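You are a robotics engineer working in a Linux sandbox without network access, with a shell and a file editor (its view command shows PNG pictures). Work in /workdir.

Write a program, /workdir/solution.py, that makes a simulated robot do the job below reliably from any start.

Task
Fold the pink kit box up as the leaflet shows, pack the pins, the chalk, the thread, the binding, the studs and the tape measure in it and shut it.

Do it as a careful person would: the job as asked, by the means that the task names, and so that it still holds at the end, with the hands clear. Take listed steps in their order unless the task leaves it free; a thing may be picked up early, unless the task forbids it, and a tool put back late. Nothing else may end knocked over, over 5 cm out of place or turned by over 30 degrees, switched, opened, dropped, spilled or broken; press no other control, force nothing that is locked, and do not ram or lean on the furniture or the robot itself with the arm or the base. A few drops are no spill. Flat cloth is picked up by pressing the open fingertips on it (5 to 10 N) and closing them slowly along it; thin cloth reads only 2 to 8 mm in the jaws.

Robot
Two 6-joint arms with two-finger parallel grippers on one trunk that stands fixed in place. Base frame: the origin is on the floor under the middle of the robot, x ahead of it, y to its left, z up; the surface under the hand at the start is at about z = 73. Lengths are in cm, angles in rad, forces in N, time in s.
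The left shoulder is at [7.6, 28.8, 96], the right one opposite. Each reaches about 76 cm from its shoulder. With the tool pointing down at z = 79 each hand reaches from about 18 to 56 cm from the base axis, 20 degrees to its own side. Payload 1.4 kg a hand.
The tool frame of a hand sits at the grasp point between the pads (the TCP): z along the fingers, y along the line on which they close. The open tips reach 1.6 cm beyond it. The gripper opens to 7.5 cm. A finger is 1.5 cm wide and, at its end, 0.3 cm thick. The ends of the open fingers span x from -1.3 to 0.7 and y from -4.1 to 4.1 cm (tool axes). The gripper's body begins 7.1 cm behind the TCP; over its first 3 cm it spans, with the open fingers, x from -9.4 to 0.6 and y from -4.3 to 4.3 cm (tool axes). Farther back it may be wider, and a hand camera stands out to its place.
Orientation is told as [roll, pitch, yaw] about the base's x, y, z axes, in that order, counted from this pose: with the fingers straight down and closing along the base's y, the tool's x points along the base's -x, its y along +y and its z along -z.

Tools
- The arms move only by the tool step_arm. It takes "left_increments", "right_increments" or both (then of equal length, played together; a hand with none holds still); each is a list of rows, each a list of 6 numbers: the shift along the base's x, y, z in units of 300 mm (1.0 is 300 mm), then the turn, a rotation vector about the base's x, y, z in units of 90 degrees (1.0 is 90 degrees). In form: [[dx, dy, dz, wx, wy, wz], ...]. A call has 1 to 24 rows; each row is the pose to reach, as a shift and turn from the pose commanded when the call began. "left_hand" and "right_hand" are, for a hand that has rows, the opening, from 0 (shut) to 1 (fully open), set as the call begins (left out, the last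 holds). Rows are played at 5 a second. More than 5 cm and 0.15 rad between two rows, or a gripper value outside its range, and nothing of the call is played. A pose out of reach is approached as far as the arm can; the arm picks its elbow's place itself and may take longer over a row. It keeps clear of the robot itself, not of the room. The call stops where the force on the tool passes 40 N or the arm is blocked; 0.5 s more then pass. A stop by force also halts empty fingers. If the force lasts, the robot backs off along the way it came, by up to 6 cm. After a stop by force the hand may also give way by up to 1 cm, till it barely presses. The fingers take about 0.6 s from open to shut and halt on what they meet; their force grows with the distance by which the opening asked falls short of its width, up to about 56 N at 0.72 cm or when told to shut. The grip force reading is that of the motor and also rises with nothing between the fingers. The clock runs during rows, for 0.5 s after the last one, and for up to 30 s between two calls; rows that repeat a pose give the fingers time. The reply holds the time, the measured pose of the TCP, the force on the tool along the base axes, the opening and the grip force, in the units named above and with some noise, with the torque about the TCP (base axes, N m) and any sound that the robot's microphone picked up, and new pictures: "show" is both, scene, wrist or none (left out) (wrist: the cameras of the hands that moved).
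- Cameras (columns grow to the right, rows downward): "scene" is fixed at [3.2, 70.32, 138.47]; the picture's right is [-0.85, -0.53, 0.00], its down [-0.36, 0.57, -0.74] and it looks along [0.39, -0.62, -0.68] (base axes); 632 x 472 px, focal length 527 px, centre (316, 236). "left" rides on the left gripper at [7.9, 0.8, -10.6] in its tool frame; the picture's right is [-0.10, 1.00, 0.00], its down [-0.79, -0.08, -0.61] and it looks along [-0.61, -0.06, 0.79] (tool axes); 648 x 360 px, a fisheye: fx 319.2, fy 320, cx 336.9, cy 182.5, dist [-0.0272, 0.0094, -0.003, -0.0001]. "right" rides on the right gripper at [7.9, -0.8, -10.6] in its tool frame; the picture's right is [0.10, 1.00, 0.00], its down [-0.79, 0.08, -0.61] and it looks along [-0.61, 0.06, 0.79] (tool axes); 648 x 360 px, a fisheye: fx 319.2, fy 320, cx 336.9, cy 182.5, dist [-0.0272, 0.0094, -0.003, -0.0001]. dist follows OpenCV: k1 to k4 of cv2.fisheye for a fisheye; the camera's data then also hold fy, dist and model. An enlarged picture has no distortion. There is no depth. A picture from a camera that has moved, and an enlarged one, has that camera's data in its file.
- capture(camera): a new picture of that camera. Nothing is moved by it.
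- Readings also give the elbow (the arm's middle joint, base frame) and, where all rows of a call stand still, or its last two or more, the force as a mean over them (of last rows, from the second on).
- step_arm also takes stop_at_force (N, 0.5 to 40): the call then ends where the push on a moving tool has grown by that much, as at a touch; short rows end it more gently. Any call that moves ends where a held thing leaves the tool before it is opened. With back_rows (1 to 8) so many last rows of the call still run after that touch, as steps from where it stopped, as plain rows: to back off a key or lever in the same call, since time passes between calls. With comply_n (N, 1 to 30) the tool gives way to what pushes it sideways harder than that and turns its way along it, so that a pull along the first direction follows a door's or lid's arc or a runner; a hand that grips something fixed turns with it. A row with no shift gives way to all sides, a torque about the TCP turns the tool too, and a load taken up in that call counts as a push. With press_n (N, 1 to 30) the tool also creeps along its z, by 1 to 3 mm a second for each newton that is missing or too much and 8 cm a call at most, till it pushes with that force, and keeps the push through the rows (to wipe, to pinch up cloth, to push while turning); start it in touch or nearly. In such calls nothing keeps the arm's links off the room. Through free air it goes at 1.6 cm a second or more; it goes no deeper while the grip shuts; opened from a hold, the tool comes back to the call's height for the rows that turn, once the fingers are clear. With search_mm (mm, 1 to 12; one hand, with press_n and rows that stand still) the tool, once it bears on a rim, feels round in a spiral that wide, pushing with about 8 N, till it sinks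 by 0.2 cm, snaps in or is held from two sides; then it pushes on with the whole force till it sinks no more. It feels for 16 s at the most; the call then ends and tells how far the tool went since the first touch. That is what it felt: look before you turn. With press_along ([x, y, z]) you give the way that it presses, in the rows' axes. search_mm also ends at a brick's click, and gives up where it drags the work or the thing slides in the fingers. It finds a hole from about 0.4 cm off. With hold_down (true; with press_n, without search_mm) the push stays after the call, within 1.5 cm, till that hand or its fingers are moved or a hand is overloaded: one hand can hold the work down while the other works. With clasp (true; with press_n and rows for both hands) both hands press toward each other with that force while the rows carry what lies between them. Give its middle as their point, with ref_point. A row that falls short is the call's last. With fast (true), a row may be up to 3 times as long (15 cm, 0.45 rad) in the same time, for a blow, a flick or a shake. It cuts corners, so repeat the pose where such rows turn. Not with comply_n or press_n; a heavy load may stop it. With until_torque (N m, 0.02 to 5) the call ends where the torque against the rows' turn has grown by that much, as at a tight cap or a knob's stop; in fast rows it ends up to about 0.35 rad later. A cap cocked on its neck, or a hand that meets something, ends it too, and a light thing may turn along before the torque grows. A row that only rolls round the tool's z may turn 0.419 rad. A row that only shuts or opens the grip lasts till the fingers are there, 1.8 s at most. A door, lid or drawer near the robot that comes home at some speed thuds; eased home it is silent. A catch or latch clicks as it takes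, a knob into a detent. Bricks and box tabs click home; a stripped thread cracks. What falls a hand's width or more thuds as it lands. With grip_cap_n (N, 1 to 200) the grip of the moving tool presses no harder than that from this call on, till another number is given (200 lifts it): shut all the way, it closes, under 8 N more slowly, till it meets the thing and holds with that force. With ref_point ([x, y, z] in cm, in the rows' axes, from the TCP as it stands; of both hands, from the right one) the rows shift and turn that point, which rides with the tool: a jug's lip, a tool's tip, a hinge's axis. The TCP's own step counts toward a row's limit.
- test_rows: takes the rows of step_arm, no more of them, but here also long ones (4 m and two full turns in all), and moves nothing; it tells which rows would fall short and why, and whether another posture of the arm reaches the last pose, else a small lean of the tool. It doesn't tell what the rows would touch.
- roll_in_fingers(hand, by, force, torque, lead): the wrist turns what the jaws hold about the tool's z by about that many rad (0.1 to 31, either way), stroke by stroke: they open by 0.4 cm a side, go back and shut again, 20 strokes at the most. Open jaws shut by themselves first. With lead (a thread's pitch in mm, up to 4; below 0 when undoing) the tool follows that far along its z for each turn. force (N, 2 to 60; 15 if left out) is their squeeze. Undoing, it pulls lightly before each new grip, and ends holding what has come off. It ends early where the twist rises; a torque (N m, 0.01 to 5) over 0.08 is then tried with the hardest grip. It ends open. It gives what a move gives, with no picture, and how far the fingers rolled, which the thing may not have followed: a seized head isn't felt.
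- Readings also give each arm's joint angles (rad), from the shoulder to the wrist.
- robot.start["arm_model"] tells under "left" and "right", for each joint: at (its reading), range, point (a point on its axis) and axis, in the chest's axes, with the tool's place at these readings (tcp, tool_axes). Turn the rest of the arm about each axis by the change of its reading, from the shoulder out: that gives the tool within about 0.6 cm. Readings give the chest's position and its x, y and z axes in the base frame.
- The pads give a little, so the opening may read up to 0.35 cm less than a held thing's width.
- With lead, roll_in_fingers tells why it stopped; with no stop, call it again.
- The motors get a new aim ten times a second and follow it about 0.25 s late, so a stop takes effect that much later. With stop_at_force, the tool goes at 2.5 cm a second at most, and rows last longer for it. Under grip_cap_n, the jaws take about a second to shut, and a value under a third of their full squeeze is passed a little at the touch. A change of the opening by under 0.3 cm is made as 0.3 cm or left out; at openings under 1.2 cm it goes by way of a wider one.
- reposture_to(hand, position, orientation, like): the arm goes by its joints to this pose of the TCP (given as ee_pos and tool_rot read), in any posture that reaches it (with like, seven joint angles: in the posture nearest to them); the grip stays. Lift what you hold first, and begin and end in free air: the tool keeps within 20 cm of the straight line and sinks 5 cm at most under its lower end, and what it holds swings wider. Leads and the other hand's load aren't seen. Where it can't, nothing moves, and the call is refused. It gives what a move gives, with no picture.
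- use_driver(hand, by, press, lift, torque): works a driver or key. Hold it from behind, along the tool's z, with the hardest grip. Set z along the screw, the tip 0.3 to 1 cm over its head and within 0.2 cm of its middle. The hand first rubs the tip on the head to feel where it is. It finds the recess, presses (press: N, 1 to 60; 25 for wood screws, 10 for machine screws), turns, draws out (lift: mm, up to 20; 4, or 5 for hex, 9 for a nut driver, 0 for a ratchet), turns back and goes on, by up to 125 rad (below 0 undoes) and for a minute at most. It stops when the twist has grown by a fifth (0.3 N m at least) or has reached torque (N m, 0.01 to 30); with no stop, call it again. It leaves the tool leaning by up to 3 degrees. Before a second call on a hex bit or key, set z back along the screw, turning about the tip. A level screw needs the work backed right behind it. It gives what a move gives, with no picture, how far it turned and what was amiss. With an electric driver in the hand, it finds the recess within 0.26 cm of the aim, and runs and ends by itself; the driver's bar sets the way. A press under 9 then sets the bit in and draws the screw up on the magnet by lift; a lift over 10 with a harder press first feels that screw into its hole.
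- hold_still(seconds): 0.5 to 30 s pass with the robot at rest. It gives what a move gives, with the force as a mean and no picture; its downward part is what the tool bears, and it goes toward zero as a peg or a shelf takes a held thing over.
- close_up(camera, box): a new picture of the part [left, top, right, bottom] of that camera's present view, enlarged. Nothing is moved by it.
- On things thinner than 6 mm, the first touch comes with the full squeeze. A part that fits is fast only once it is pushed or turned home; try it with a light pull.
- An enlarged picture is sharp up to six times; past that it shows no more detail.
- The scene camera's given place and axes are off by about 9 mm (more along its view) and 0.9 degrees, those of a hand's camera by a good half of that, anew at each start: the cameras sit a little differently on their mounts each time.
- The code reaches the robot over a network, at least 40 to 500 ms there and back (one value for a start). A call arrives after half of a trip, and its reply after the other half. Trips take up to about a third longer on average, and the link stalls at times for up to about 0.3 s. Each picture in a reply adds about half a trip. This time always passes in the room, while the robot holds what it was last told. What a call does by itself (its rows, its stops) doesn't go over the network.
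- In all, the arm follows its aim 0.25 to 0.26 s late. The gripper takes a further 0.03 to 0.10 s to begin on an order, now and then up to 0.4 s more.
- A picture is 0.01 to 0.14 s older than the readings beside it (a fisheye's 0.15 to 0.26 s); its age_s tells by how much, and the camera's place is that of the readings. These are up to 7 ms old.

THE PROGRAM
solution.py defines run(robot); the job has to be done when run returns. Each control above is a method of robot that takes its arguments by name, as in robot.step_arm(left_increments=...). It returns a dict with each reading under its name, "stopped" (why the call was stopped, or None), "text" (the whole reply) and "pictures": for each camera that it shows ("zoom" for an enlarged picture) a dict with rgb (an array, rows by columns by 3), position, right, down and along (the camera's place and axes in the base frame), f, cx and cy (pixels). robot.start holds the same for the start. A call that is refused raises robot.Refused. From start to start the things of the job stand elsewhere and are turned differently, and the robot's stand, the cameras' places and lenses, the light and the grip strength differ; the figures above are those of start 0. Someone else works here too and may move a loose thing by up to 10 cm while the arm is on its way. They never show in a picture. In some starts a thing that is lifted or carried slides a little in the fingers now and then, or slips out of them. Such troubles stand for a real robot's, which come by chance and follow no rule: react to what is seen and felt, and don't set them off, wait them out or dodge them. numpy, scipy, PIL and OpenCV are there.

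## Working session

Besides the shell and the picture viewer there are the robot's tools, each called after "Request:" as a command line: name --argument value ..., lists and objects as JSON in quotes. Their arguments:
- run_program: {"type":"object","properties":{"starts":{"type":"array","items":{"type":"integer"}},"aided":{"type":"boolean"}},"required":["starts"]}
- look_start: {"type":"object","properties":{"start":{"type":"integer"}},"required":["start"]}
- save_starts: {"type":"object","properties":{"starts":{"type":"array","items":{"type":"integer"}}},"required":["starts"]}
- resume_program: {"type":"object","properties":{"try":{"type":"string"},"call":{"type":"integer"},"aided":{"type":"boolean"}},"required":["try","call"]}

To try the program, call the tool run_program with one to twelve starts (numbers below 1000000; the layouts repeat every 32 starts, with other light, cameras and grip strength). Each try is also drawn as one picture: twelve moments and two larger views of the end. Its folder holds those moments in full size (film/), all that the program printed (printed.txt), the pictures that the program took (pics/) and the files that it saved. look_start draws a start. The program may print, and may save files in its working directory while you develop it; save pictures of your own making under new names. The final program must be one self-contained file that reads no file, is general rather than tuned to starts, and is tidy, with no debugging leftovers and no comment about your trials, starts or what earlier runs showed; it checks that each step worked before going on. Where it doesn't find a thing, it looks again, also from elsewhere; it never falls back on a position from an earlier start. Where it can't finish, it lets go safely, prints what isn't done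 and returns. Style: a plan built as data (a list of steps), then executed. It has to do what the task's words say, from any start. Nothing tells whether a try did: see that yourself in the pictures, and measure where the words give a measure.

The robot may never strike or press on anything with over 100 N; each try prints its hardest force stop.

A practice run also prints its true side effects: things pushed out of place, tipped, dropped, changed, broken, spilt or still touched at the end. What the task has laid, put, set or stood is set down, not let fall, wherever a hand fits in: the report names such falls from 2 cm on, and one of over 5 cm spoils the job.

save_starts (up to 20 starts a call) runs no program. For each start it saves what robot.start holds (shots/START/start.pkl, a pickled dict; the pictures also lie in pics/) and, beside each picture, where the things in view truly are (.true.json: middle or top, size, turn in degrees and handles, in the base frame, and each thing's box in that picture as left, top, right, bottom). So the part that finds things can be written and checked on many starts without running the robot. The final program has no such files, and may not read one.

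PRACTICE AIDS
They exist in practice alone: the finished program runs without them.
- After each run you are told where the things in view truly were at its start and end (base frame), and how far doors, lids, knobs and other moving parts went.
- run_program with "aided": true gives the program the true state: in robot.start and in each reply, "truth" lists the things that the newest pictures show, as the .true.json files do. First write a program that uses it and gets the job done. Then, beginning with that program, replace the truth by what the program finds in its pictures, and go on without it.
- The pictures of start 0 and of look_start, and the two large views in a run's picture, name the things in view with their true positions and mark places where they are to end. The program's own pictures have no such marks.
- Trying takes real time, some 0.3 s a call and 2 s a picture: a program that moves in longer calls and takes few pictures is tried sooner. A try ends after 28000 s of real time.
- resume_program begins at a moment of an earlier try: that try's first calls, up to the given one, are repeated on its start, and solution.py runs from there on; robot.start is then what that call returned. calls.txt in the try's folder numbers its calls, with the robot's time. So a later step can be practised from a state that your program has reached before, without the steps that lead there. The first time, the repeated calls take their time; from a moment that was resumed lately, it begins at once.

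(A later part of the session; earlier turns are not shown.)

```bash
cd /workdir/src; cat a_base.py; cat k_plan.py
```

```text
"""Fold the pink kit box, pack the six things into it and shut it.

Lengths are in cm, forces in N, and angles in degrees except for the arms' joints.
A pose is a 4 x 4 matrix; most functions also take stacks of them.
"""
import re
from collections import Counter
from contextlib import suppress
from copy import copy
from dataclasses import dataclass, field, replace
from functools import cached_property, lru_cache, reduce
from itertools import groupby, product

import cv2
import numpy as np
from scipy import ndimage, sparse
from scipy.optimize import least_squares
from scipy.sparse.csgraph import dijkstra
from scipy.spatial.transform import Rotation

TABLE = 73.0
HANDS = ('left', 'right')
SIGN = {'left': 1, 'right': -1}
OTHER = {'left': 'right', 'right': 'left'}
X, Y, UP = np.eye(3)


class Trouble(Exception):
    """A step went wrong and has to be looked at again."""


class Halted(Trouble):
    """An arm met too much resistance."""


class Hindered(Trouble):
    """An arm cannot go the way that was planned for it."""


# ---------------------------------------------------------------- geometry

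def dot(a, b):
    return np.einsum('...i,...i->...', a, b)


def norm(v):
    return np.sqrt(dot(v, v))


def unit(v):
    return v / (norm(v)[..., None] + 1e-12)


def polar(angle):
    return np.stack([np.cos(np.radians(angle)), np.sin(np.radians(angle))], -1)


def wrap(angle):
    return (angle + 180) % 360 - 180


def turned(rotvec):
    return Rotation.from_rotvec(rotvec).as_matrix()


def rot(axis, angle):
    return turned(np.radians(angle) * np.asarray(axis, float))


def pose(place, axes):
    place, axes = np.asarray(place, float), np.asarray(axes, float)
    result = np.zeros(np.broadcast_shapes(place.shape[:-1], axes.shape[:-2]) + (4, 4))
    result[..., :3, :3], result[..., :3, 3], result[..., 3, 3] = axes, place, 1
    return result


def axes_of(z, x):
    """Axes with the given z, and with x as near as it can be to the given one."""
    z = unit(np.asarray(z, float))
    x = unit(x - z * dot(x, z)[..., None])
    return np.stack([x, np.cross(z, x), z], -1)


def lying(spot):
    """The pose of something that lies on the table at (x, y, yaw)."""
    spot = np.asarray(spot, float)
    (c, s), zero = np.moveaxis(polar(spot[..., 2]), -1, 0), 0 * spot[..., 0]
    return pose(np.stack([spot[..., 0], spot[..., 1], zero + TABLE], -1),
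                axes_of(np.stack([zero, zero, zero + 1], -1), np.stack([c, s, zero], -1)))


def carried(T, points):
    """Points given in the frame T, in the outer frame."""
    return np.asarray(points, float) @ np.swapaxes(T[..., :3, :3], -1, -2) + T[..., None, :3, 3]


def twisted(T, twist):
    """The pose T shifted by twist[:3] and turned about its own origin by twist[3:]."""
    return pose(T[..., :3, 3] + twist[..., :3], turned(twist[..., 3:]) @ T[..., :3, :3])


def twist_to(start, end):
    turn = end[..., :3, :3] @ np.swapaxes(start[..., :3, :3], -1, -2)
    return np.concatenate([end[..., :3, 3] - start[..., :3, 3], Rotation.from_matrix(turn).as_rotvec()], -1)


# ---------------------------------------------------------------- the arms

SHOULDER = {hand: np.array([6.0, 30.0 * SIGN[hand], 96.0]) for hand in HANDS}
NECK, UPPER, FORE, WRIST, HAND, CRANK = 2.0, 26.4, 25.22, 7.4, 16.65, 4.35
ELBOW_BEND = 0.24
TIP = 1.6
JAWS = 7.5
LIMITS = np.array([[-2.58, 3.02], [-1.536, 2.059], [0.36, 3.054], [-1.536, 1.536], [0.035, 3.107], [-2.059, 2.059]]).T
STIFFNESS = np.array([8000, 8000, 8000, 1000, 1000, 1000.0])
FRICTION = np.radians([0.13, 0.33, 0.3, 0.25, 0.2, 0.28])
LINK_MASS = np.array([1.47, 0.98, 0.47, 0.4, 0.75])
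BENDING = np.array([0, -0.5, 1, -0.5, 0, 0])
MAX_LEAN = 8.7
FINGERS_DOWN = np.diag([-1.0, 1.0, -1.0])

# Balls (x, y, z, radius) in the tool frame that wrap the open gripper, its wrist and its camera.
BALLS = np.array([(x, s * y, z, r) for s in (1, -1) for x, y, z, r in (
    (0, 4, 0.4, 1.6), (-1, 4, -3, 2.5), (-0.8, 4.7, -5.9, 2.8), (-4.6, 4.4, -4.8, 2.7), (-7.9, 4.95, -6.65, 2.5))]
    + [(-CRANK, 0, -9, 4.5), (-CRANK, 0, -13, 3.3), (-CRANK, 0, -HAND, 3.4),
       (8.6, 0.8, -12.4, 2.2), (4.8, 0, -12.4, 1.7), (1, 0, -13, 1.8)])
BEAM_MIDDLE, BEAM_HALF = np.array([0, 0, 82.8]), np.array([15.4, 43, 3])


def joints(hand, T):
    """The joint angles that put the tool at T; out of reach, the elbow's lies beyond its limit."""
    x, z = T[..., :3, 0], T[..., :3, 2]
    wrist = T[..., :3, 3] - HAND * z - CRANK * x - SHOULDER[hand]
    ahead = unit(wrist * (1, 1, 0))
    across = np.cross(UP, ahead)
    sideways = dot(z, across)
    link = unit(z - across * sideways[..., None])
    end = wrist - WRIST * link
    out, up = dot(end, ahead) - NECK, end[..., 2]
    span = np.hypot(out, up) + 1e-9
    upper = np.arctan2(up, out) + np.arccos(np.clip((UPPER ** 2 + span ** 2 - FORE ** 2) / (2 * UPPER * span), -1, 1))
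    fore = np.arctan2(up - UPPER * np.sin(upper), out - UPPER * np.cos(upper))
    pitch = np.arctan2(link[..., 2], dot(link, ahead))
    pitch = np.where(pitch > 1.6, pitch - 2 * np.pi, pitch)
    x0 = np.cross(across, link)
    return np.stack([-SIGN[hand] * np.arctan2(ahead[..., 1], ahead[..., 0]), np.pi / 2 - upper,
                     ELBOW_BEND + upper - fore, fore - pitch - ELBOW_BEND,
                     np.pi / 2 + SIGN[hand] * np.arcsin(np.clip(sideways, -1, 1)),
                     -SIGN[hand] * np.arctan2(dot(x, np.cross(z, x0)), dot(x, x0))], -1)


def chain(hand, q):
    """The tool's pose, and a point and the axis of each joint, at the joint angles q."""
    s, q = SIGN[hand], np.moveaxis(q, -1, 0)[..., None]
    ahead = X * np.cos(q[0]) - s * Y * np.sin(q[0])
    across = np.cross(UP, ahead)
    pitches = np.pi / 2 - np.cumsum([q[1], q[2] - ELBOW_BEND, q[3] + ELBOW_BEND], 0)
    upper, fore, link = ahead * np.cos(pitches) + UP * np.sin(pitches)
    points = SHOULDER[hand] + np.cumsum([0 * ahead, NECK * ahead, UPPER * upper, FORE * fore, WRIST * link, 0 * ahead], 0)
    z = link * np.sin(q[4]) - s * across * np.cos(q[4])
    x0 = np.cross(across, link)
    x = x0 * np.cos(q[5]) - s * np.cross(z, x0) * np.sin(q[5])
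    axes = [0 * ahead - s * UP, across, across, across, -s * x0, -s * z]
    return pose(points[5] + HAND * z + CRANK * x, axes_of(z, x)), np.stack(list(points), -2), np.stack(axes, -2)


PARKED = {hand: chain(hand, np.array([0.0, -0.2, 1.75, 0.85, np.pi / 2, 0]))[0] for hand in HANDS}


def leaned(hand, q, point, force):
    """The joint angles to command so that the soft arm, held at q, presses with this force at this point.

    Also how far beyond the tool the whole force takes the command; no more than MAX_LEAN of that is given.
    """
    T, points, axes = chain(hand, q)
    give = dot(np.cross(axes, point[..., None, :] - points), force[..., None, :]) / STIFFNESS
    shift = norm(chain(hand, q + give)[0][..., :3, 3] - T[..., :3, 3])
    return q + give * np.minimum(1, MAX_LEAN / (shift + 1e-9))[..., None], shift


def balls(hand, T):
    return carried(T, BALLS[:, :3] * (1, SIGN[hand], 1))


def box_distance(offsets):
    return norm(np.maximum(offsets, 0)) + np.minimum(reduce(np.maximum, np.moveaxis(offsets, -1, 0)), 0)


def beam_gap(points):
    """How far points are from the robot's beam, which passes low over the table."""
    return box_distance(abs(points - BEAM_MIDDLE) - BEAM_HALF)


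def trunk_gap(hand, T):
    """The gap between the gripper and the robot's beam and shoulders."""
    at = balls(hand, T)
    shoulder = box_distance(np.stack([np.hypot(at[..., 0] - 7, abs(at[..., 1]) - 30) - 5.8, abs(at[..., 2] - 96) - 10], -1))
    return (np.minimum(beam_gap(at), shoulder) - BALLS[:, 3]).min(-1)


def off_the_trunk(hand, T):
    """The pose T, shifted away from the trunk if the robot would refuse it as too near."""
    for _ in range(3):
        gap, *beside = trunk_gap(hand, twisted(T, 0.1 * np.eye(4, 6, -1)))
        T = twisted(T, np.r_[unit(np.array(beside) - gap) * max(0, 0.6 - gap), 0, 0, 0])
    return T


def joint_room(q):
    return np.minimum(q - LIMITS[0], LIMITS[1] - q).min(-1)


def within_limits(q):
    """Joint angles that the arm can take; an elbow that is too straight bends without tilting the hand."""
    q = q + max(0, LIMITS[0, 2] + 0.005 - q[2]) * BENDING
    return np.clip(q, LIMITS[0] + 0.005, LIMITS[1] - 0.005)


MOTOR = 3.3
ARM_RADII = np.r_[BALLS[:, 3], MOTOR, MOTOR, np.full(14, 3.6)]


def motor_balls(hand, points, axes):
    """The middles of the balls that wrap the motor standing out from the wrist, given the arm's joints."""
    return points[..., 4:5, :] + SIGN[hand] * axes[..., 4:5, :] * np.array([[4.5], [7]])


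def arm_balls(hand, T):
    """The middles of the balls that wrap the whole arm; their sizes are ARM_RADII."""
    _, points, axes = chain(hand, joints(hand, T))
    stops = np.r_[np.linspace(1.1, 1.85, 6), np.linspace(2, 3, 7), 3.5]
    links = np.maximum(0, 1 - abs(stops[:, None] - np.arange(6))) @ points
    return np.concatenate([balls(hand, T), motor_balls(hand, points, axes), links], -2)


def arms_gap(hand, T, other_T):
    """The gap between one arm with its tool at T and the other with its tool at other_T."""
    own, other = arm_balls(hand, T), arm_balls(OTHER[hand], other_T)
    return (norm(own[..., None, :] - other[..., None, :, :]) - ARM_RADII[:, None] - ARM_RADII).min((-1, -2))


def finger_slice(height, width, count=2):
    """Points on the inner and outer faces of both fingers, so far above their tips."""
    back = np.interp(height, (0, 1.05, 3.25, 5.2, 6.2, 6.65), (-0.65, -1.35, -3.35, -5.35, -7.35, -9.4))
    return np.array([[(x, s * (width / 2 + y), TIP - height) for x in np.linspace(back, 0.6, count)
                      for y in (0, 0.25 + 0.344 * min(height, 6.7))] for s in (1, -1)])


@lru_cache
def gripper_skin(width):
    """Points (x, y, z, radius) on the gripper, opened this wide, from 2.5 cm above its tips on."""
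    skin = [(*point, 0) for height, count in ((3, 4), (4, 4), (5, 5), (5.8, 6), (6.65, 8), (7.8, 8))
            for point in finger_slice(height, width, count).reshape(-1, 3)]
    skin += [(x, y, TIP - h, 0) for x in np.linspace(-9.4, 0.6, 7) for y in np.linspace(-4.4, 4.4, 5) for h in (8.4, 10.3)]
    skin += [(-CRANK, 0, TIP - h, 3) for h in (13, 16, 19, 22)] + [(x, 0, -12.2, 1) for x in (0, 1.5, 3, 4.5, 6)]
    return np.array(skin + [(8.3, 0, -12, 2.6)])



# ---------------------------------------------------------------- the job

class Bench(Site):
    """The site, with what is known of the things to pack."""

    def __init__(self, robot):
        super().__init__(robot)
        self.sights, self.load = [], None

    def foot_at(self, place):
        """The height above the table of what lies under a place."""
        if card_gap(self.belief.frames(), np.array([*place[:2], TABLE + CARD / 2])) < 0.1:
            return CARD
        return BOARD if self.room is None or lookup(self.room.to_board, place[None])[0] < 0 else 0

    def spot_thing(self, name, views, miss, within=14):
        """Note where these views show a thing, if any does; its yaw stays as near as it can to what it was."""
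        fits = [fit for view in views for fit in find_thing(view, THINGS[name], self.foot_at)
                if fit[0] < miss and (name not in self.things or norm(fit[1][:2] - self.things[name][0][:2]) < within)]
        if not fits:
            return False
        _, spot, foot = min(fits, key=lambda fit: fit[0])
        yaw = self.things[name][0][2] if name in self.things else 0
        self.things[name] = np.array([*spot[:2], yaw if THINGS[name].round else yaw + wrap(2 * (spot[2] - yaw)) / 2]), foot
        x, y, _ = carried(np.linalg.inv(self.frame), [(*spot[:2], TABLE)])[0]
        self.packed.pop(name, None)
        if abs(x) < 9.2 and abs(y) < 6.6:
            self.packed[name] = np.array([x, y, spot[2] - self.belief.spot[2]])
        return True

    def view(self, camera):
        shot = self.picture(camera)
        return self.belief.true_view(shot.view, shot.tool)

    def locate(self, name, hand, miss=0.3):
        """Measure where a thing and its near neighbours lie, and return whether the hand's camera shows it from where it is."""
        views = [self.view(hand)]
        if not self.spot_thing(name, views, miss):
            self.hunt(name)
            return False
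        for other in THINGS:
            if other not in (name, *self.packed) and norm((self.things[other][0] - self.things[name][0])[:2]) < 8:
                self.spot_thing(other, views, 0.2)
        return True

    def hunt(self, name):
        """Look for a thing from above where it last was, then all over the table."""
        targets = [self.things[name][0][:2]] if name in self.things else []
        for target in targets + [(x, y) for y in (-20, 0, 20, -35, 35) for x in (52, 32)]:
            hand = 'right' if target[1] < 5 else 'left'
            for _ in self.tour(hand, np.array(target), 1, (15,), 5):
                if self.spot_thing(name, [self.view(hand), self.view('scene')], 0.3, np.inf):
                    return
        raise Trouble(f'the {name} cannot be found')

    def viewpoints(self, hand, target, count, heights):
        """Poses, as unlike each other as may be, from which a hand's camera looks at a place on the table."""
        height, lean, azimuth, roll = np.array(list(product(heights, (0, 18, 36), range(0, 360, 45), range(0, 360, 30)))).T
        ahead = np.c_[polar(azimuth), 0 * azimuth]
        axes = axes_of(ahead * polar(lean)[:, 1:] - UP * polar(lean)[:, :1], -ahead) @ rot(UP, roll[:, None])
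        eye, sight = axes @ (7.9, 0, -10.6), axes @ (-0.61, 0, 0.79)
        places = (*target, TABLE) - eye + sight * ((height + eye[:, 2]) / np.minimum(sight[:, 2], -0.1))[:, None]
        poses = pose(places, axes)[sight[:, 2] < -0.5]
        q = joints(hand, poses)
        poses = poses[(joint_room(q) > 0.15) & (abs(q[:, 0]) < 1.22) & (self.clearances(hand, poses).min(0) > 2.5)]
        chosen, q = [], joints(hand, poses)
        novelty = -poses[:, 2, :3] @ (-0.61, 0, 0.79)
        for _ in range(min(count, len(poses))):
            chosen.append(novelty.argmax())
            novelty = norm(q[:, None] - q[chosen]).min(1)
        return poses[sorted(chosen, key=lambda k: q[k, 5])]

    def tour(self, hand, target, count, heights, floor):
        """Stop with the open hand at each viewpoint to which there is a free way."""
        self.park(OTHER[hand])
        for T in self.viewpoints(hand, target, count, heights):
            if self.flight(hand, T, floor)[0] > -1:
                self.fly(hand, T, JAWS, floor)
                yield

    def chart(self, *cameras):
        """Look at the box, and add the pictures to the map of the table and the things on it."""
        shots = [self.picture(camera) for camera in cameras]
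        if not self.belief.spot.any():
            self.belief.expect_spot(self.search([self.belief], shots).belief.spot)
        self.see(shots)
        self.sights += [(self.belief.true_view(shot.view, shot.tool), shot.hidden) for shot in shots]
        for name in THINGS:
            self.spot_thing(name, [view for view, _ in self.sights[-len(shots):]], 0.2 if name in self.things else 0.5)
        self.room = Room(self.sights, self.belief.frames(), np.array([spot[:2] for spot, _ in self.things.values()]))

    def learn_mount(self, hand):
        """Learn how a hand's camera sits, if the open fingers stand out well from what is behind them."""
        shot, trial = self.picture(hand), self.belief.copy()
        clear = trial.see_fingers(shot.view, shot.tool) > 0.68
        if clear:
            self.belief = trial
        return clear

    def survey(self):
        """Find everything, and learn the errors of the arms and cameras by viewing the flat blank from several sides."""
        unsure = [hand for hand in HANDS if not self.learn_mount(hand)]
        self.chart('scene', *HANDS)
        for hand in HANDS:
            self.park(hand)
        self.chart('scene')
        for hand in unsure:
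            for _ in self.tour(hand, self.belief.spot[:2], 8, (13, 18), 6):
                if self.learn_mount(hand):
                    break
        for hand, y, count in (('right', 7, 4), ('left', -6, 3), ('left', 14, 3)):
            target = min(carried(self.frame, [(x, y + dy, 0) for x in (-6, 6) for dy in (-8, 8)])[:, :2],
                         key=lambda place: norm(place - SHOULDER[hand][:2]))
            for _ in self.tour(hand, target, count, (9, 13), 4):
                self.chart(hand)
        for name in THINGS:
            if name not in self.things:
                self.hunt(name)

    def find_again(self, doubts):
        """Look at the box from high up with each hand in turn, and find it wherever it is."""
        shots = [self.picture(hand) for hand in HANDS for _ in self.tour(hand, self.belief.spot[:2], 2, (24, 28), 15)]
        self.park('right')
        self.see(shots + [self.picture('scene')], doubts)

    def retreat(self):
        """Put down what is carried, let go of the card and take both hands up and away, whichever can go first."""
        if self.load:
            self.load.put_back(self)
        for hand in 2 * HANDS:
            if not self.parked(hand):
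                with suppress(Trouble):
                    here = Aim(self.tool(hand))
                    self.move(hand, [here], pace=2, width=max(3, self.width(hand) + 1), rest=2)
                    if self.clearances(hand, here.pose)[2:].min() < 2:
                        self.move(hand, [here.backed(4), here.backed(4).shifted(4 * UP)], pace=1.5)
                with suppress(Trouble):
                    self.park(hand)


def lid_steps(sides, slack):
    """The steps that stand the lid's wings and flap up, with a slack on the angles that will do."""
    plan = []
    for side in sides:
        plan += [Prise(f'{side} wing', 1.0), Fold(f'{side} wing', 156, 87 - slack)]
    return plan + [Prise('lid flap', 1.0), Fold('lid flap', 102, 52 - slack)]


def make_plan(first, second):
    """The leaflet's steps, then the packing, then the lid; first and second name the two sides."""
    on_lid = tuple(product((0, 6, -6), (13, 20, 4)))
    at_the_ends, on_flap = ((0, -3), (0, 26), (7, 22), (-7, 22), (5, -3), (-5, -3)), ((7, 30), (-7, 30))
    plan = []
    for side in (first, second):
        plan += [Prise(f'{side} side', 1.2), Fold(f'{side} side', 146, 76)]
    plan += [Ear(f'{side} front ear', on_lid, 16) for side in (first, second)]
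    plan += [Prise('inner wall', 0.4, 37), Steepen('inner wall', 85, 38), RaiseFront(), RollOver()]
    plan += [Ear(f'{side} back ear', at_the_ends + on_flap, 10) for side in (first, second)]
    plan += lid_steps((first, second), 0)
    # The back ears are checked once more while there is room in the box to overbend them.
    plan += [Ear(f'{side} back ear', at_the_ends, 10) for side in (first, second)]
    for name in THINGS:
        plan += [Fetch(name), Pack(name)]
    # What has to fit into the tray is checked once more while the lid still lies flat.
    return plan + lid_steps((first, second), 8) + [SquareEars(), CreaseLid(), Shut()]


def prospect(rig, plan):
    """The worth of the best places at which to lift the plan's first side, and then to fold it."""
    trial, total = copy(rig), 0
    for k in (0, 1):
        spots, cost, _ = trial.routes(trial.handles())
        worth, spot = trial.best_spot(spots, cost, plan[k:2])
        if spot is None:
            return -np.inf
        total += worth
        trial.belief = trial.belief.supposing(plan[k].outcome)
        trial.belief.expect_spot(spots[spot])
    return total


def best_plan(rig):
    """The plan that begins with the side that is easier to get at; where neither is easy, more of the table is charted first."""
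    plans = make_plan('left', 'right'), make_plan('right', 'left')
    prospects = [prospect(rig, plan) for plan in plans]
    if max(prospects) < -500:
        for target in ((16, 45), (14, 65)):
            for _ in rig.tour('left', np.array(target), 2, (15, 20), 6):
                rig.chart('left', 'scene')
        prospects = [prospect(rig, plan) for plan in plans]
    return plans[np.argmax(prospects)]


def execute(rig, plan, at=0):
    """Do each step until it is seen to be done, going back to the one before if that has come undone. Return what is left."""
    while at < len(plan):
        step = plan[at]
        if step.done(rig):
            at += 1
        elif at and not plan[at - 1].done(rig):
            at -= 1
        elif rig.tries[step] == step.tries:
            return list(dict.fromkeys(str(later) for later in plan[at:] if not later.done(rig)))
        else:
            rig.tries[step] += 1
            rig.worked |= Counter(step.outcome)
            try:
                step.perform(rig, rig.prepare([step] + [later for later in plan[at + 1:] if not later.done(rig)]))
            except Exception as trouble:
                print(f'While {step}: {trouble}')
                if isinstance(trouble, Hindered):
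                    rig.hindrances.append((step, rig.belief.spot))
                recover(rig, step)
    return []


def recover(rig, step):
    for _ in range(3):
        try:
            rig.retreat()
            rig.belief.loosen(0.7, 2, 4)
            rig.find_again(step.halfway)
            return
        except Trouble as trouble:
            print(f'While drawing back: {trouble}')


def run(robot):
    rig = Bench(robot)
    try:
        rig.survey()
        left = execute(rig, best_plan(rig))
    except Exception as trouble:
        left = [f'the job as a whole ({trouble})']
    with suppress(Trouble):
        rig.retreat()
    print('Not done: ' + ', '.join(left) if left else 'The box is folded, packed and shut.')
```

```bash
cd /workdir/src; cat i_pack.py
```

```text
# ---------------------------------------------------------------- packing

CARRY = 6.2
CANTS = 0, 4, -4, 7, -7, 10, -10, 13, -13


@dataclass(frozen=True)
class Hold:
    """A hand's jaws across a thing's narrow side, or turned from that; pitched about the line they close on, canted across it."""
    hand: str
    pitch: float = 0
    turn: float = 0
    cant: float = 0

    @property
    def clearance(self):
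        """How high above what the thing lies on the lowest point of the open fingers is to be."""
        return 0.35 - 0.025 * abs(self.cant)

    def around(self, spot, foot):
        level = axes_of(-UP, np.array([*polar(spot[2] + self.turn), 0]))
        axes = level @ rot(X, self.cant) @ rot(Y, self.pitch)
        tip = np.array([*spot[:2], foot + self.clearance + 0.0105 * abs(self.pitch) + 0.058 * abs(self.cant)])
        return Aim(pose(tip + polar(self.pitch) @ (0.35, 0.8) * level[:, 0] - TIP * axes[:, 2], axes))


@dataclass(frozen=True)
class Load:
    """A thing in a hand: the aim at which it was picked up, and the opening at which the jaws hold it."""
    name: str
    hand: str
    pick: Aim
    width: float

    def check(self, rig):
        if rig.width(self.hand) < self.width - 1:
            rig.load = None
            rig.hunt(self.name)
            raise Trouble(f'the {self.name} slipped out')

    def plumb(self, rig, height):
        """The aim straight above or below the hand, so much higher than where the thing was picked up."""
        here = Aim(rig.tool(self.hand))
        return here.shifted((self.pick.pose[2, 3] + height - here.pose[2, 3]) * UP)

    def bring(self, rig, put):
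        """Lift the thing and carry it to above an aim."""
        rig.move(self.hand, [self.plumb(rig, CARRY)], pace=2)
        self.check(rig)
        rig.fly(self.hand, put.shifted(CARRY * UP).pose, floor=3)
        self.check(rig)

    def set_down(self, rig, put):
        rig.move(self.hand, [put.shifted(2.2 * UP)], pace=1.5, free=True)
        rig.move(self.hand, [put], pace=0.6)
        self.check(rig)
        rig.grip(self.hand, self.width + 1)
        rig.load = None
        rig.move(self.hand, [put.shifted(CARRY * UP)], pace=2, rest=2)

    def put_back(self, rig):
        """Set the thing down where it was picked up, or failing that right below the hand."""
        for _ in range(2):
            with suppress(Trouble):
                self.bring(rig, self.pick)
                self.set_down(rig, self.pick)
            if not rig.load:
                return
        self.set_down(rig, self.plumb(rig, 0))


@dataclass(frozen=True)
class Handling(Step):
    """What is common to the steps that pick a thing up and set it down."""
    name: str
    tries = 8

    def span(self, hold):
        return THINGS[self.name].size[hold.turn % 180 == 0]

    def pick(self, rig, hold):
        spot, foot = rig.things[self.name]
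        return hold.around(spot, TABLE + foot)

    def finger_room(self, rig, hold):
        """The gap to the other things where the fingers go down beside this one."""
        half = self.span(hold) / 2
        faces = carried(lying(rig.things[self.name][0] + (0, 0, hold.turn)), list(product((-1.5, 0, 1.5), (half, -half), [0])))
        return min(THINGS[name].gap(spot, faces).min() for name, (spot, _) in rig.things.items() if name != self.name)

    def opening(self, rig, hold):
        return min(JAWS, self.span(hold) + np.clip(self.finger_room(rig, hold) - 0.3, 0.9, 2.6))

    def pick_ease(self, rig, hold):
        """How well the hand reaches the thing, clear of the other things, the surroundings and the box."""
        hand, aim = hold.hand, self.pick(rig, hold)
        q = joints(hand, np.array([rig.belief.read_tool(hand, aim.shifted(height * UP).pose) for height in (0, CARRY)]))
        ease = min(10 * joint_room(q).min(), rig.trunk_room(hand, q).min() - 0.8)
        if ease <= 0:
            return ease
        skin = gripper_skin(6.6)
        points = carried(aim.pose, skin[:, :3])
        lowest = (points[:, 2] - skin[:, 3]).min() - TABLE - rig.things[self.name][1] - 1.9
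        tall = (lookup(rig.room.to_tall, balls(hand, aim.pose)) - BALLS[:, 3]).min() + 1
        card = (card_gap(rig.belief.frames(), points) - skin[:, 3]).min()
        return min(ease, 3 * lowest, tall, 3 * card, max(0.1, self.finger_room(rig, hold) - 0.7))

    def best_hold(self, rig, hand, pitch, turn_by):
        """The ease of the best hold at this pitch, and that hold."""
        holds = [Hold(hand, pitch, turn, cant) for turn, cant in product(range(0, 360, 30 if THINGS[self.name].round else turn_by), CANTS)]
        return max(((min(self.pick_ease(rig, hold), 1.5) * (1 - abs(hold.cant) / 20), hold) for hold in holds), key=lambda pair: pair[0])

    def moved(self, rig, old):
        return norm((rig.things[self.name][0] - old) * (1, 1, 0.06))

    def hover(self, rig, hold):
        """Bring the open hand over the thing, following it if it has moved."""
        def go_over():
            rig.park(OTHER[hold.hand])
            rig.fly(hold.hand, self.pick(rig, hold).shifted(CARRY * UP).pose, self.opening(rig, hold), floor=3)

        for _ in range(3):
            go_over()
            old = rig.things[self.name][0]
            in_view = rig.locate(self.name, hold.hand)
            if self.pick_ease(rig, hold) <= self.least_ease:
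                raise Trouble(f'the {self.name} lay elsewhere')
            if self.moved(rig, old) < 2:
                if not in_view:
                    go_over()
                return
        raise Trouble(f'the {self.name} does not lie still')

    def straddle(self, rig, hold):
        """Lower the open jaws round the thing, feel for what it lies on, and return the aim just above that."""
        hand = hold.hand
        for attempt in range(3):
            self.hover(rig, hold)
            pick, old = self.pick(rig, hold), rig.things[self.name][0]
            rig.move(hand, [pick.shifted(2.5 * UP)], pace=2, width=self.opening(rig, hold), free=True)
            rig.move(hand, [pick.shifted(-1.3 * UP)], pace=0.8, rest=2)
            rise = (rig.tool(hand) - pick.pose)[2] @ (0, 0, TIP, 1) + hold.clearance
            rig.move(hand, [pick.shifted(rise * UP)], pace=1)
            in_view = rig.spot_thing(self.name, [rig.view(hand)], 0.45)
            if rise < 0.9 + 0.2 * attempt and self.moved(rig, old) < 1.2 + 0.3 * attempt and (in_view or attempt):
                return pick.shifted(rise * UP)
            rig.move(hand, [pick.shifted(CARRY * UP)], pace=2)
        raise Trouble(f'the fingers do not get down beside the {self.name}')

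    def take(self, rig, hold):
        """Close the jaws on the thing, and return it as the hand's load."""
        hand, pick = hold.hand, self.straddle(rig, hold)
        rig.grip(hand, 0, cap=22, rest=6)
        width = rig.width(hand)
        if abs(width + 0.15 - self.span(hold)) > 0.8:
            rig.grip(hand, width + 1 if width > 1 else 0)
            rig.move(hand, [pick.shifted(CARRY * UP)], pace=2)
            raise Trouble(f'the jaws did not close on the {self.name}')
        rig.load = Load(self.name, hand, pick, width)
        return rig.load


@dataclass(frozen=True)
class Pack(Handling):
    """Pick a thing up and set it down at its place in the box."""
    least_ease = 0.15

    def __str__(self):
        return f'packing the {self.name}'

    def done(self, rig):
        return self.name in rig.packed

    def each_way(self, rig, angles):
        for hand, pitch in product(HANDS[::-1], (0, 10, 20, -12, -24)):
            ease, hold = self.best_hold(rig, hand, pitch, 180)
            for yaw in (90, -90):
                put = Hold(hand, pitch).around((*THINGS[self.name].slot, yaw), CARD + 0.1)
                gap = body_gap(put.pose, angles, THINGS[self.name].size[1] + 0.9)
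                if ease > 0.3 and gap > 0.1:
                    drawback = min(0.7, abs(pitch) / 100 + 0.6 * (1.5 - ease) + max(0, 0.6 - gap))
                    yield Way(hold, **{hand: [put.shifted(CARRY * UP), put]}, drawback=drawback)

    def ways(self, rig, angles):
        return list(self.each_way(rig, angles))

    def perform(self, rig, way):
        hand, slot = way.choice.hand, THINGS[self.name].slot
        put = getattr(way, hand)[-1]
        load = self.take(rig, way.choice)
        load.bring(rig, put.within(rig.frame))
        rig.look(hand)
        load.set_down(rig, put.within(rig.frame))
        rig.things[self.name] = np.array([*carried(rig.frame, [(*slot, 0)])[0, :2], rig.belief.spot[2] + 90]), CARD
        rig.packed[self.name] = np.array([*slot, 90])
        rig.look(hand)
        rig.locate(self.name, hand, 0.6)


@dataclass(frozen=True)
class Fetch(Handling):
    """Move a thing to a handier place on the table, if no hold that reaches it would fit into the box."""
    least_ease = 0

    def __str__(self):
        return f'fetching the {self.name}'

    def done(self, rig):
        return self.name in rig.packed or any(Pack(self.name).each_way(rig, rig.belief.angles))

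    def free_spots(self, rig):
        """Spots between where the board and the blank lay at first, and so surely on the table, clear of the other things."""
        places = PLANE[::4, ::4].reshape(-1, 3)
        others = [norm(places[:, :2] - spot[:2]) - 8 for name, (spot, _) in rig.things.items() if name != self.name]
        gap = np.min([lookup(rig.room.to_unproven, places) - 6, lookup(rig.room.to_board, places) - 5, *others], 0)
        return np.array([(*place[:2], yaw) for place in places[gap > 0] for yaw in range(-180, 180, 15)])

    def ways(self, rig, angles):
        spots, ways = self.free_spots(rig), []
        away = norm(spots[:, :2] - rig.things[self.name][0][:2])

        def reach(hold):
            put = hold.around((0, 0, 0), 0.1).within(lying(spots))
            return np.minimum(rig.ease(hold.hand, put), rig.ease(hold.hand, put.shifted(CARRY * UP)))

        again = np.max([reach(Hold(hand, 0, turn)) for hand, turn in product(HANDS, (0, 180))], 0)
        for hand in HANDS:
            holds = (self.best_hold(rig, hand, pitch, 90) for pitch in (0, 10, 18, 24, -12, -24, -32, -38, -42, -45))
            ease, hold = max(holds, key=lambda pair: pair[0])
            open_spots = (np.minimum(again, reach(replace(hold, cant=0))) > 1) & (ease > 0)
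            while open_spots.any():
                k = np.where(open_spots, away, np.inf).argmin()
                put = replace(hold, cant=0).around(spots[k], TABLE + 0.1)
                room = np.r_[np.c_[arm_balls(hand, put.pose), ARM_RADII], [(*spots[k, :2], TABLE, 7)]]
                ways.append(Way((hold, spots[k], put), drawback=(1.5 - ease) / 4 + away[k] / 300, card=fold(angles), room=room))
                open_spots &= norm(spots[:, :2] - spots[k, :2]) > 5
        return ways or [Way(None)]

    def perform(self, rig, way):
        if not way.choice:
            rig.hunt(self.name)
            raise Trouble(f'the {self.name} seemed out of reach')
        hold, spot, put = way.choice
        load = self.take(rig, hold)
        load.bring(rig, put)
        load.set_down(rig, put)
        rig.things[self.name] = spot, 0
        rig.locate(self.name, hold.hand)
```

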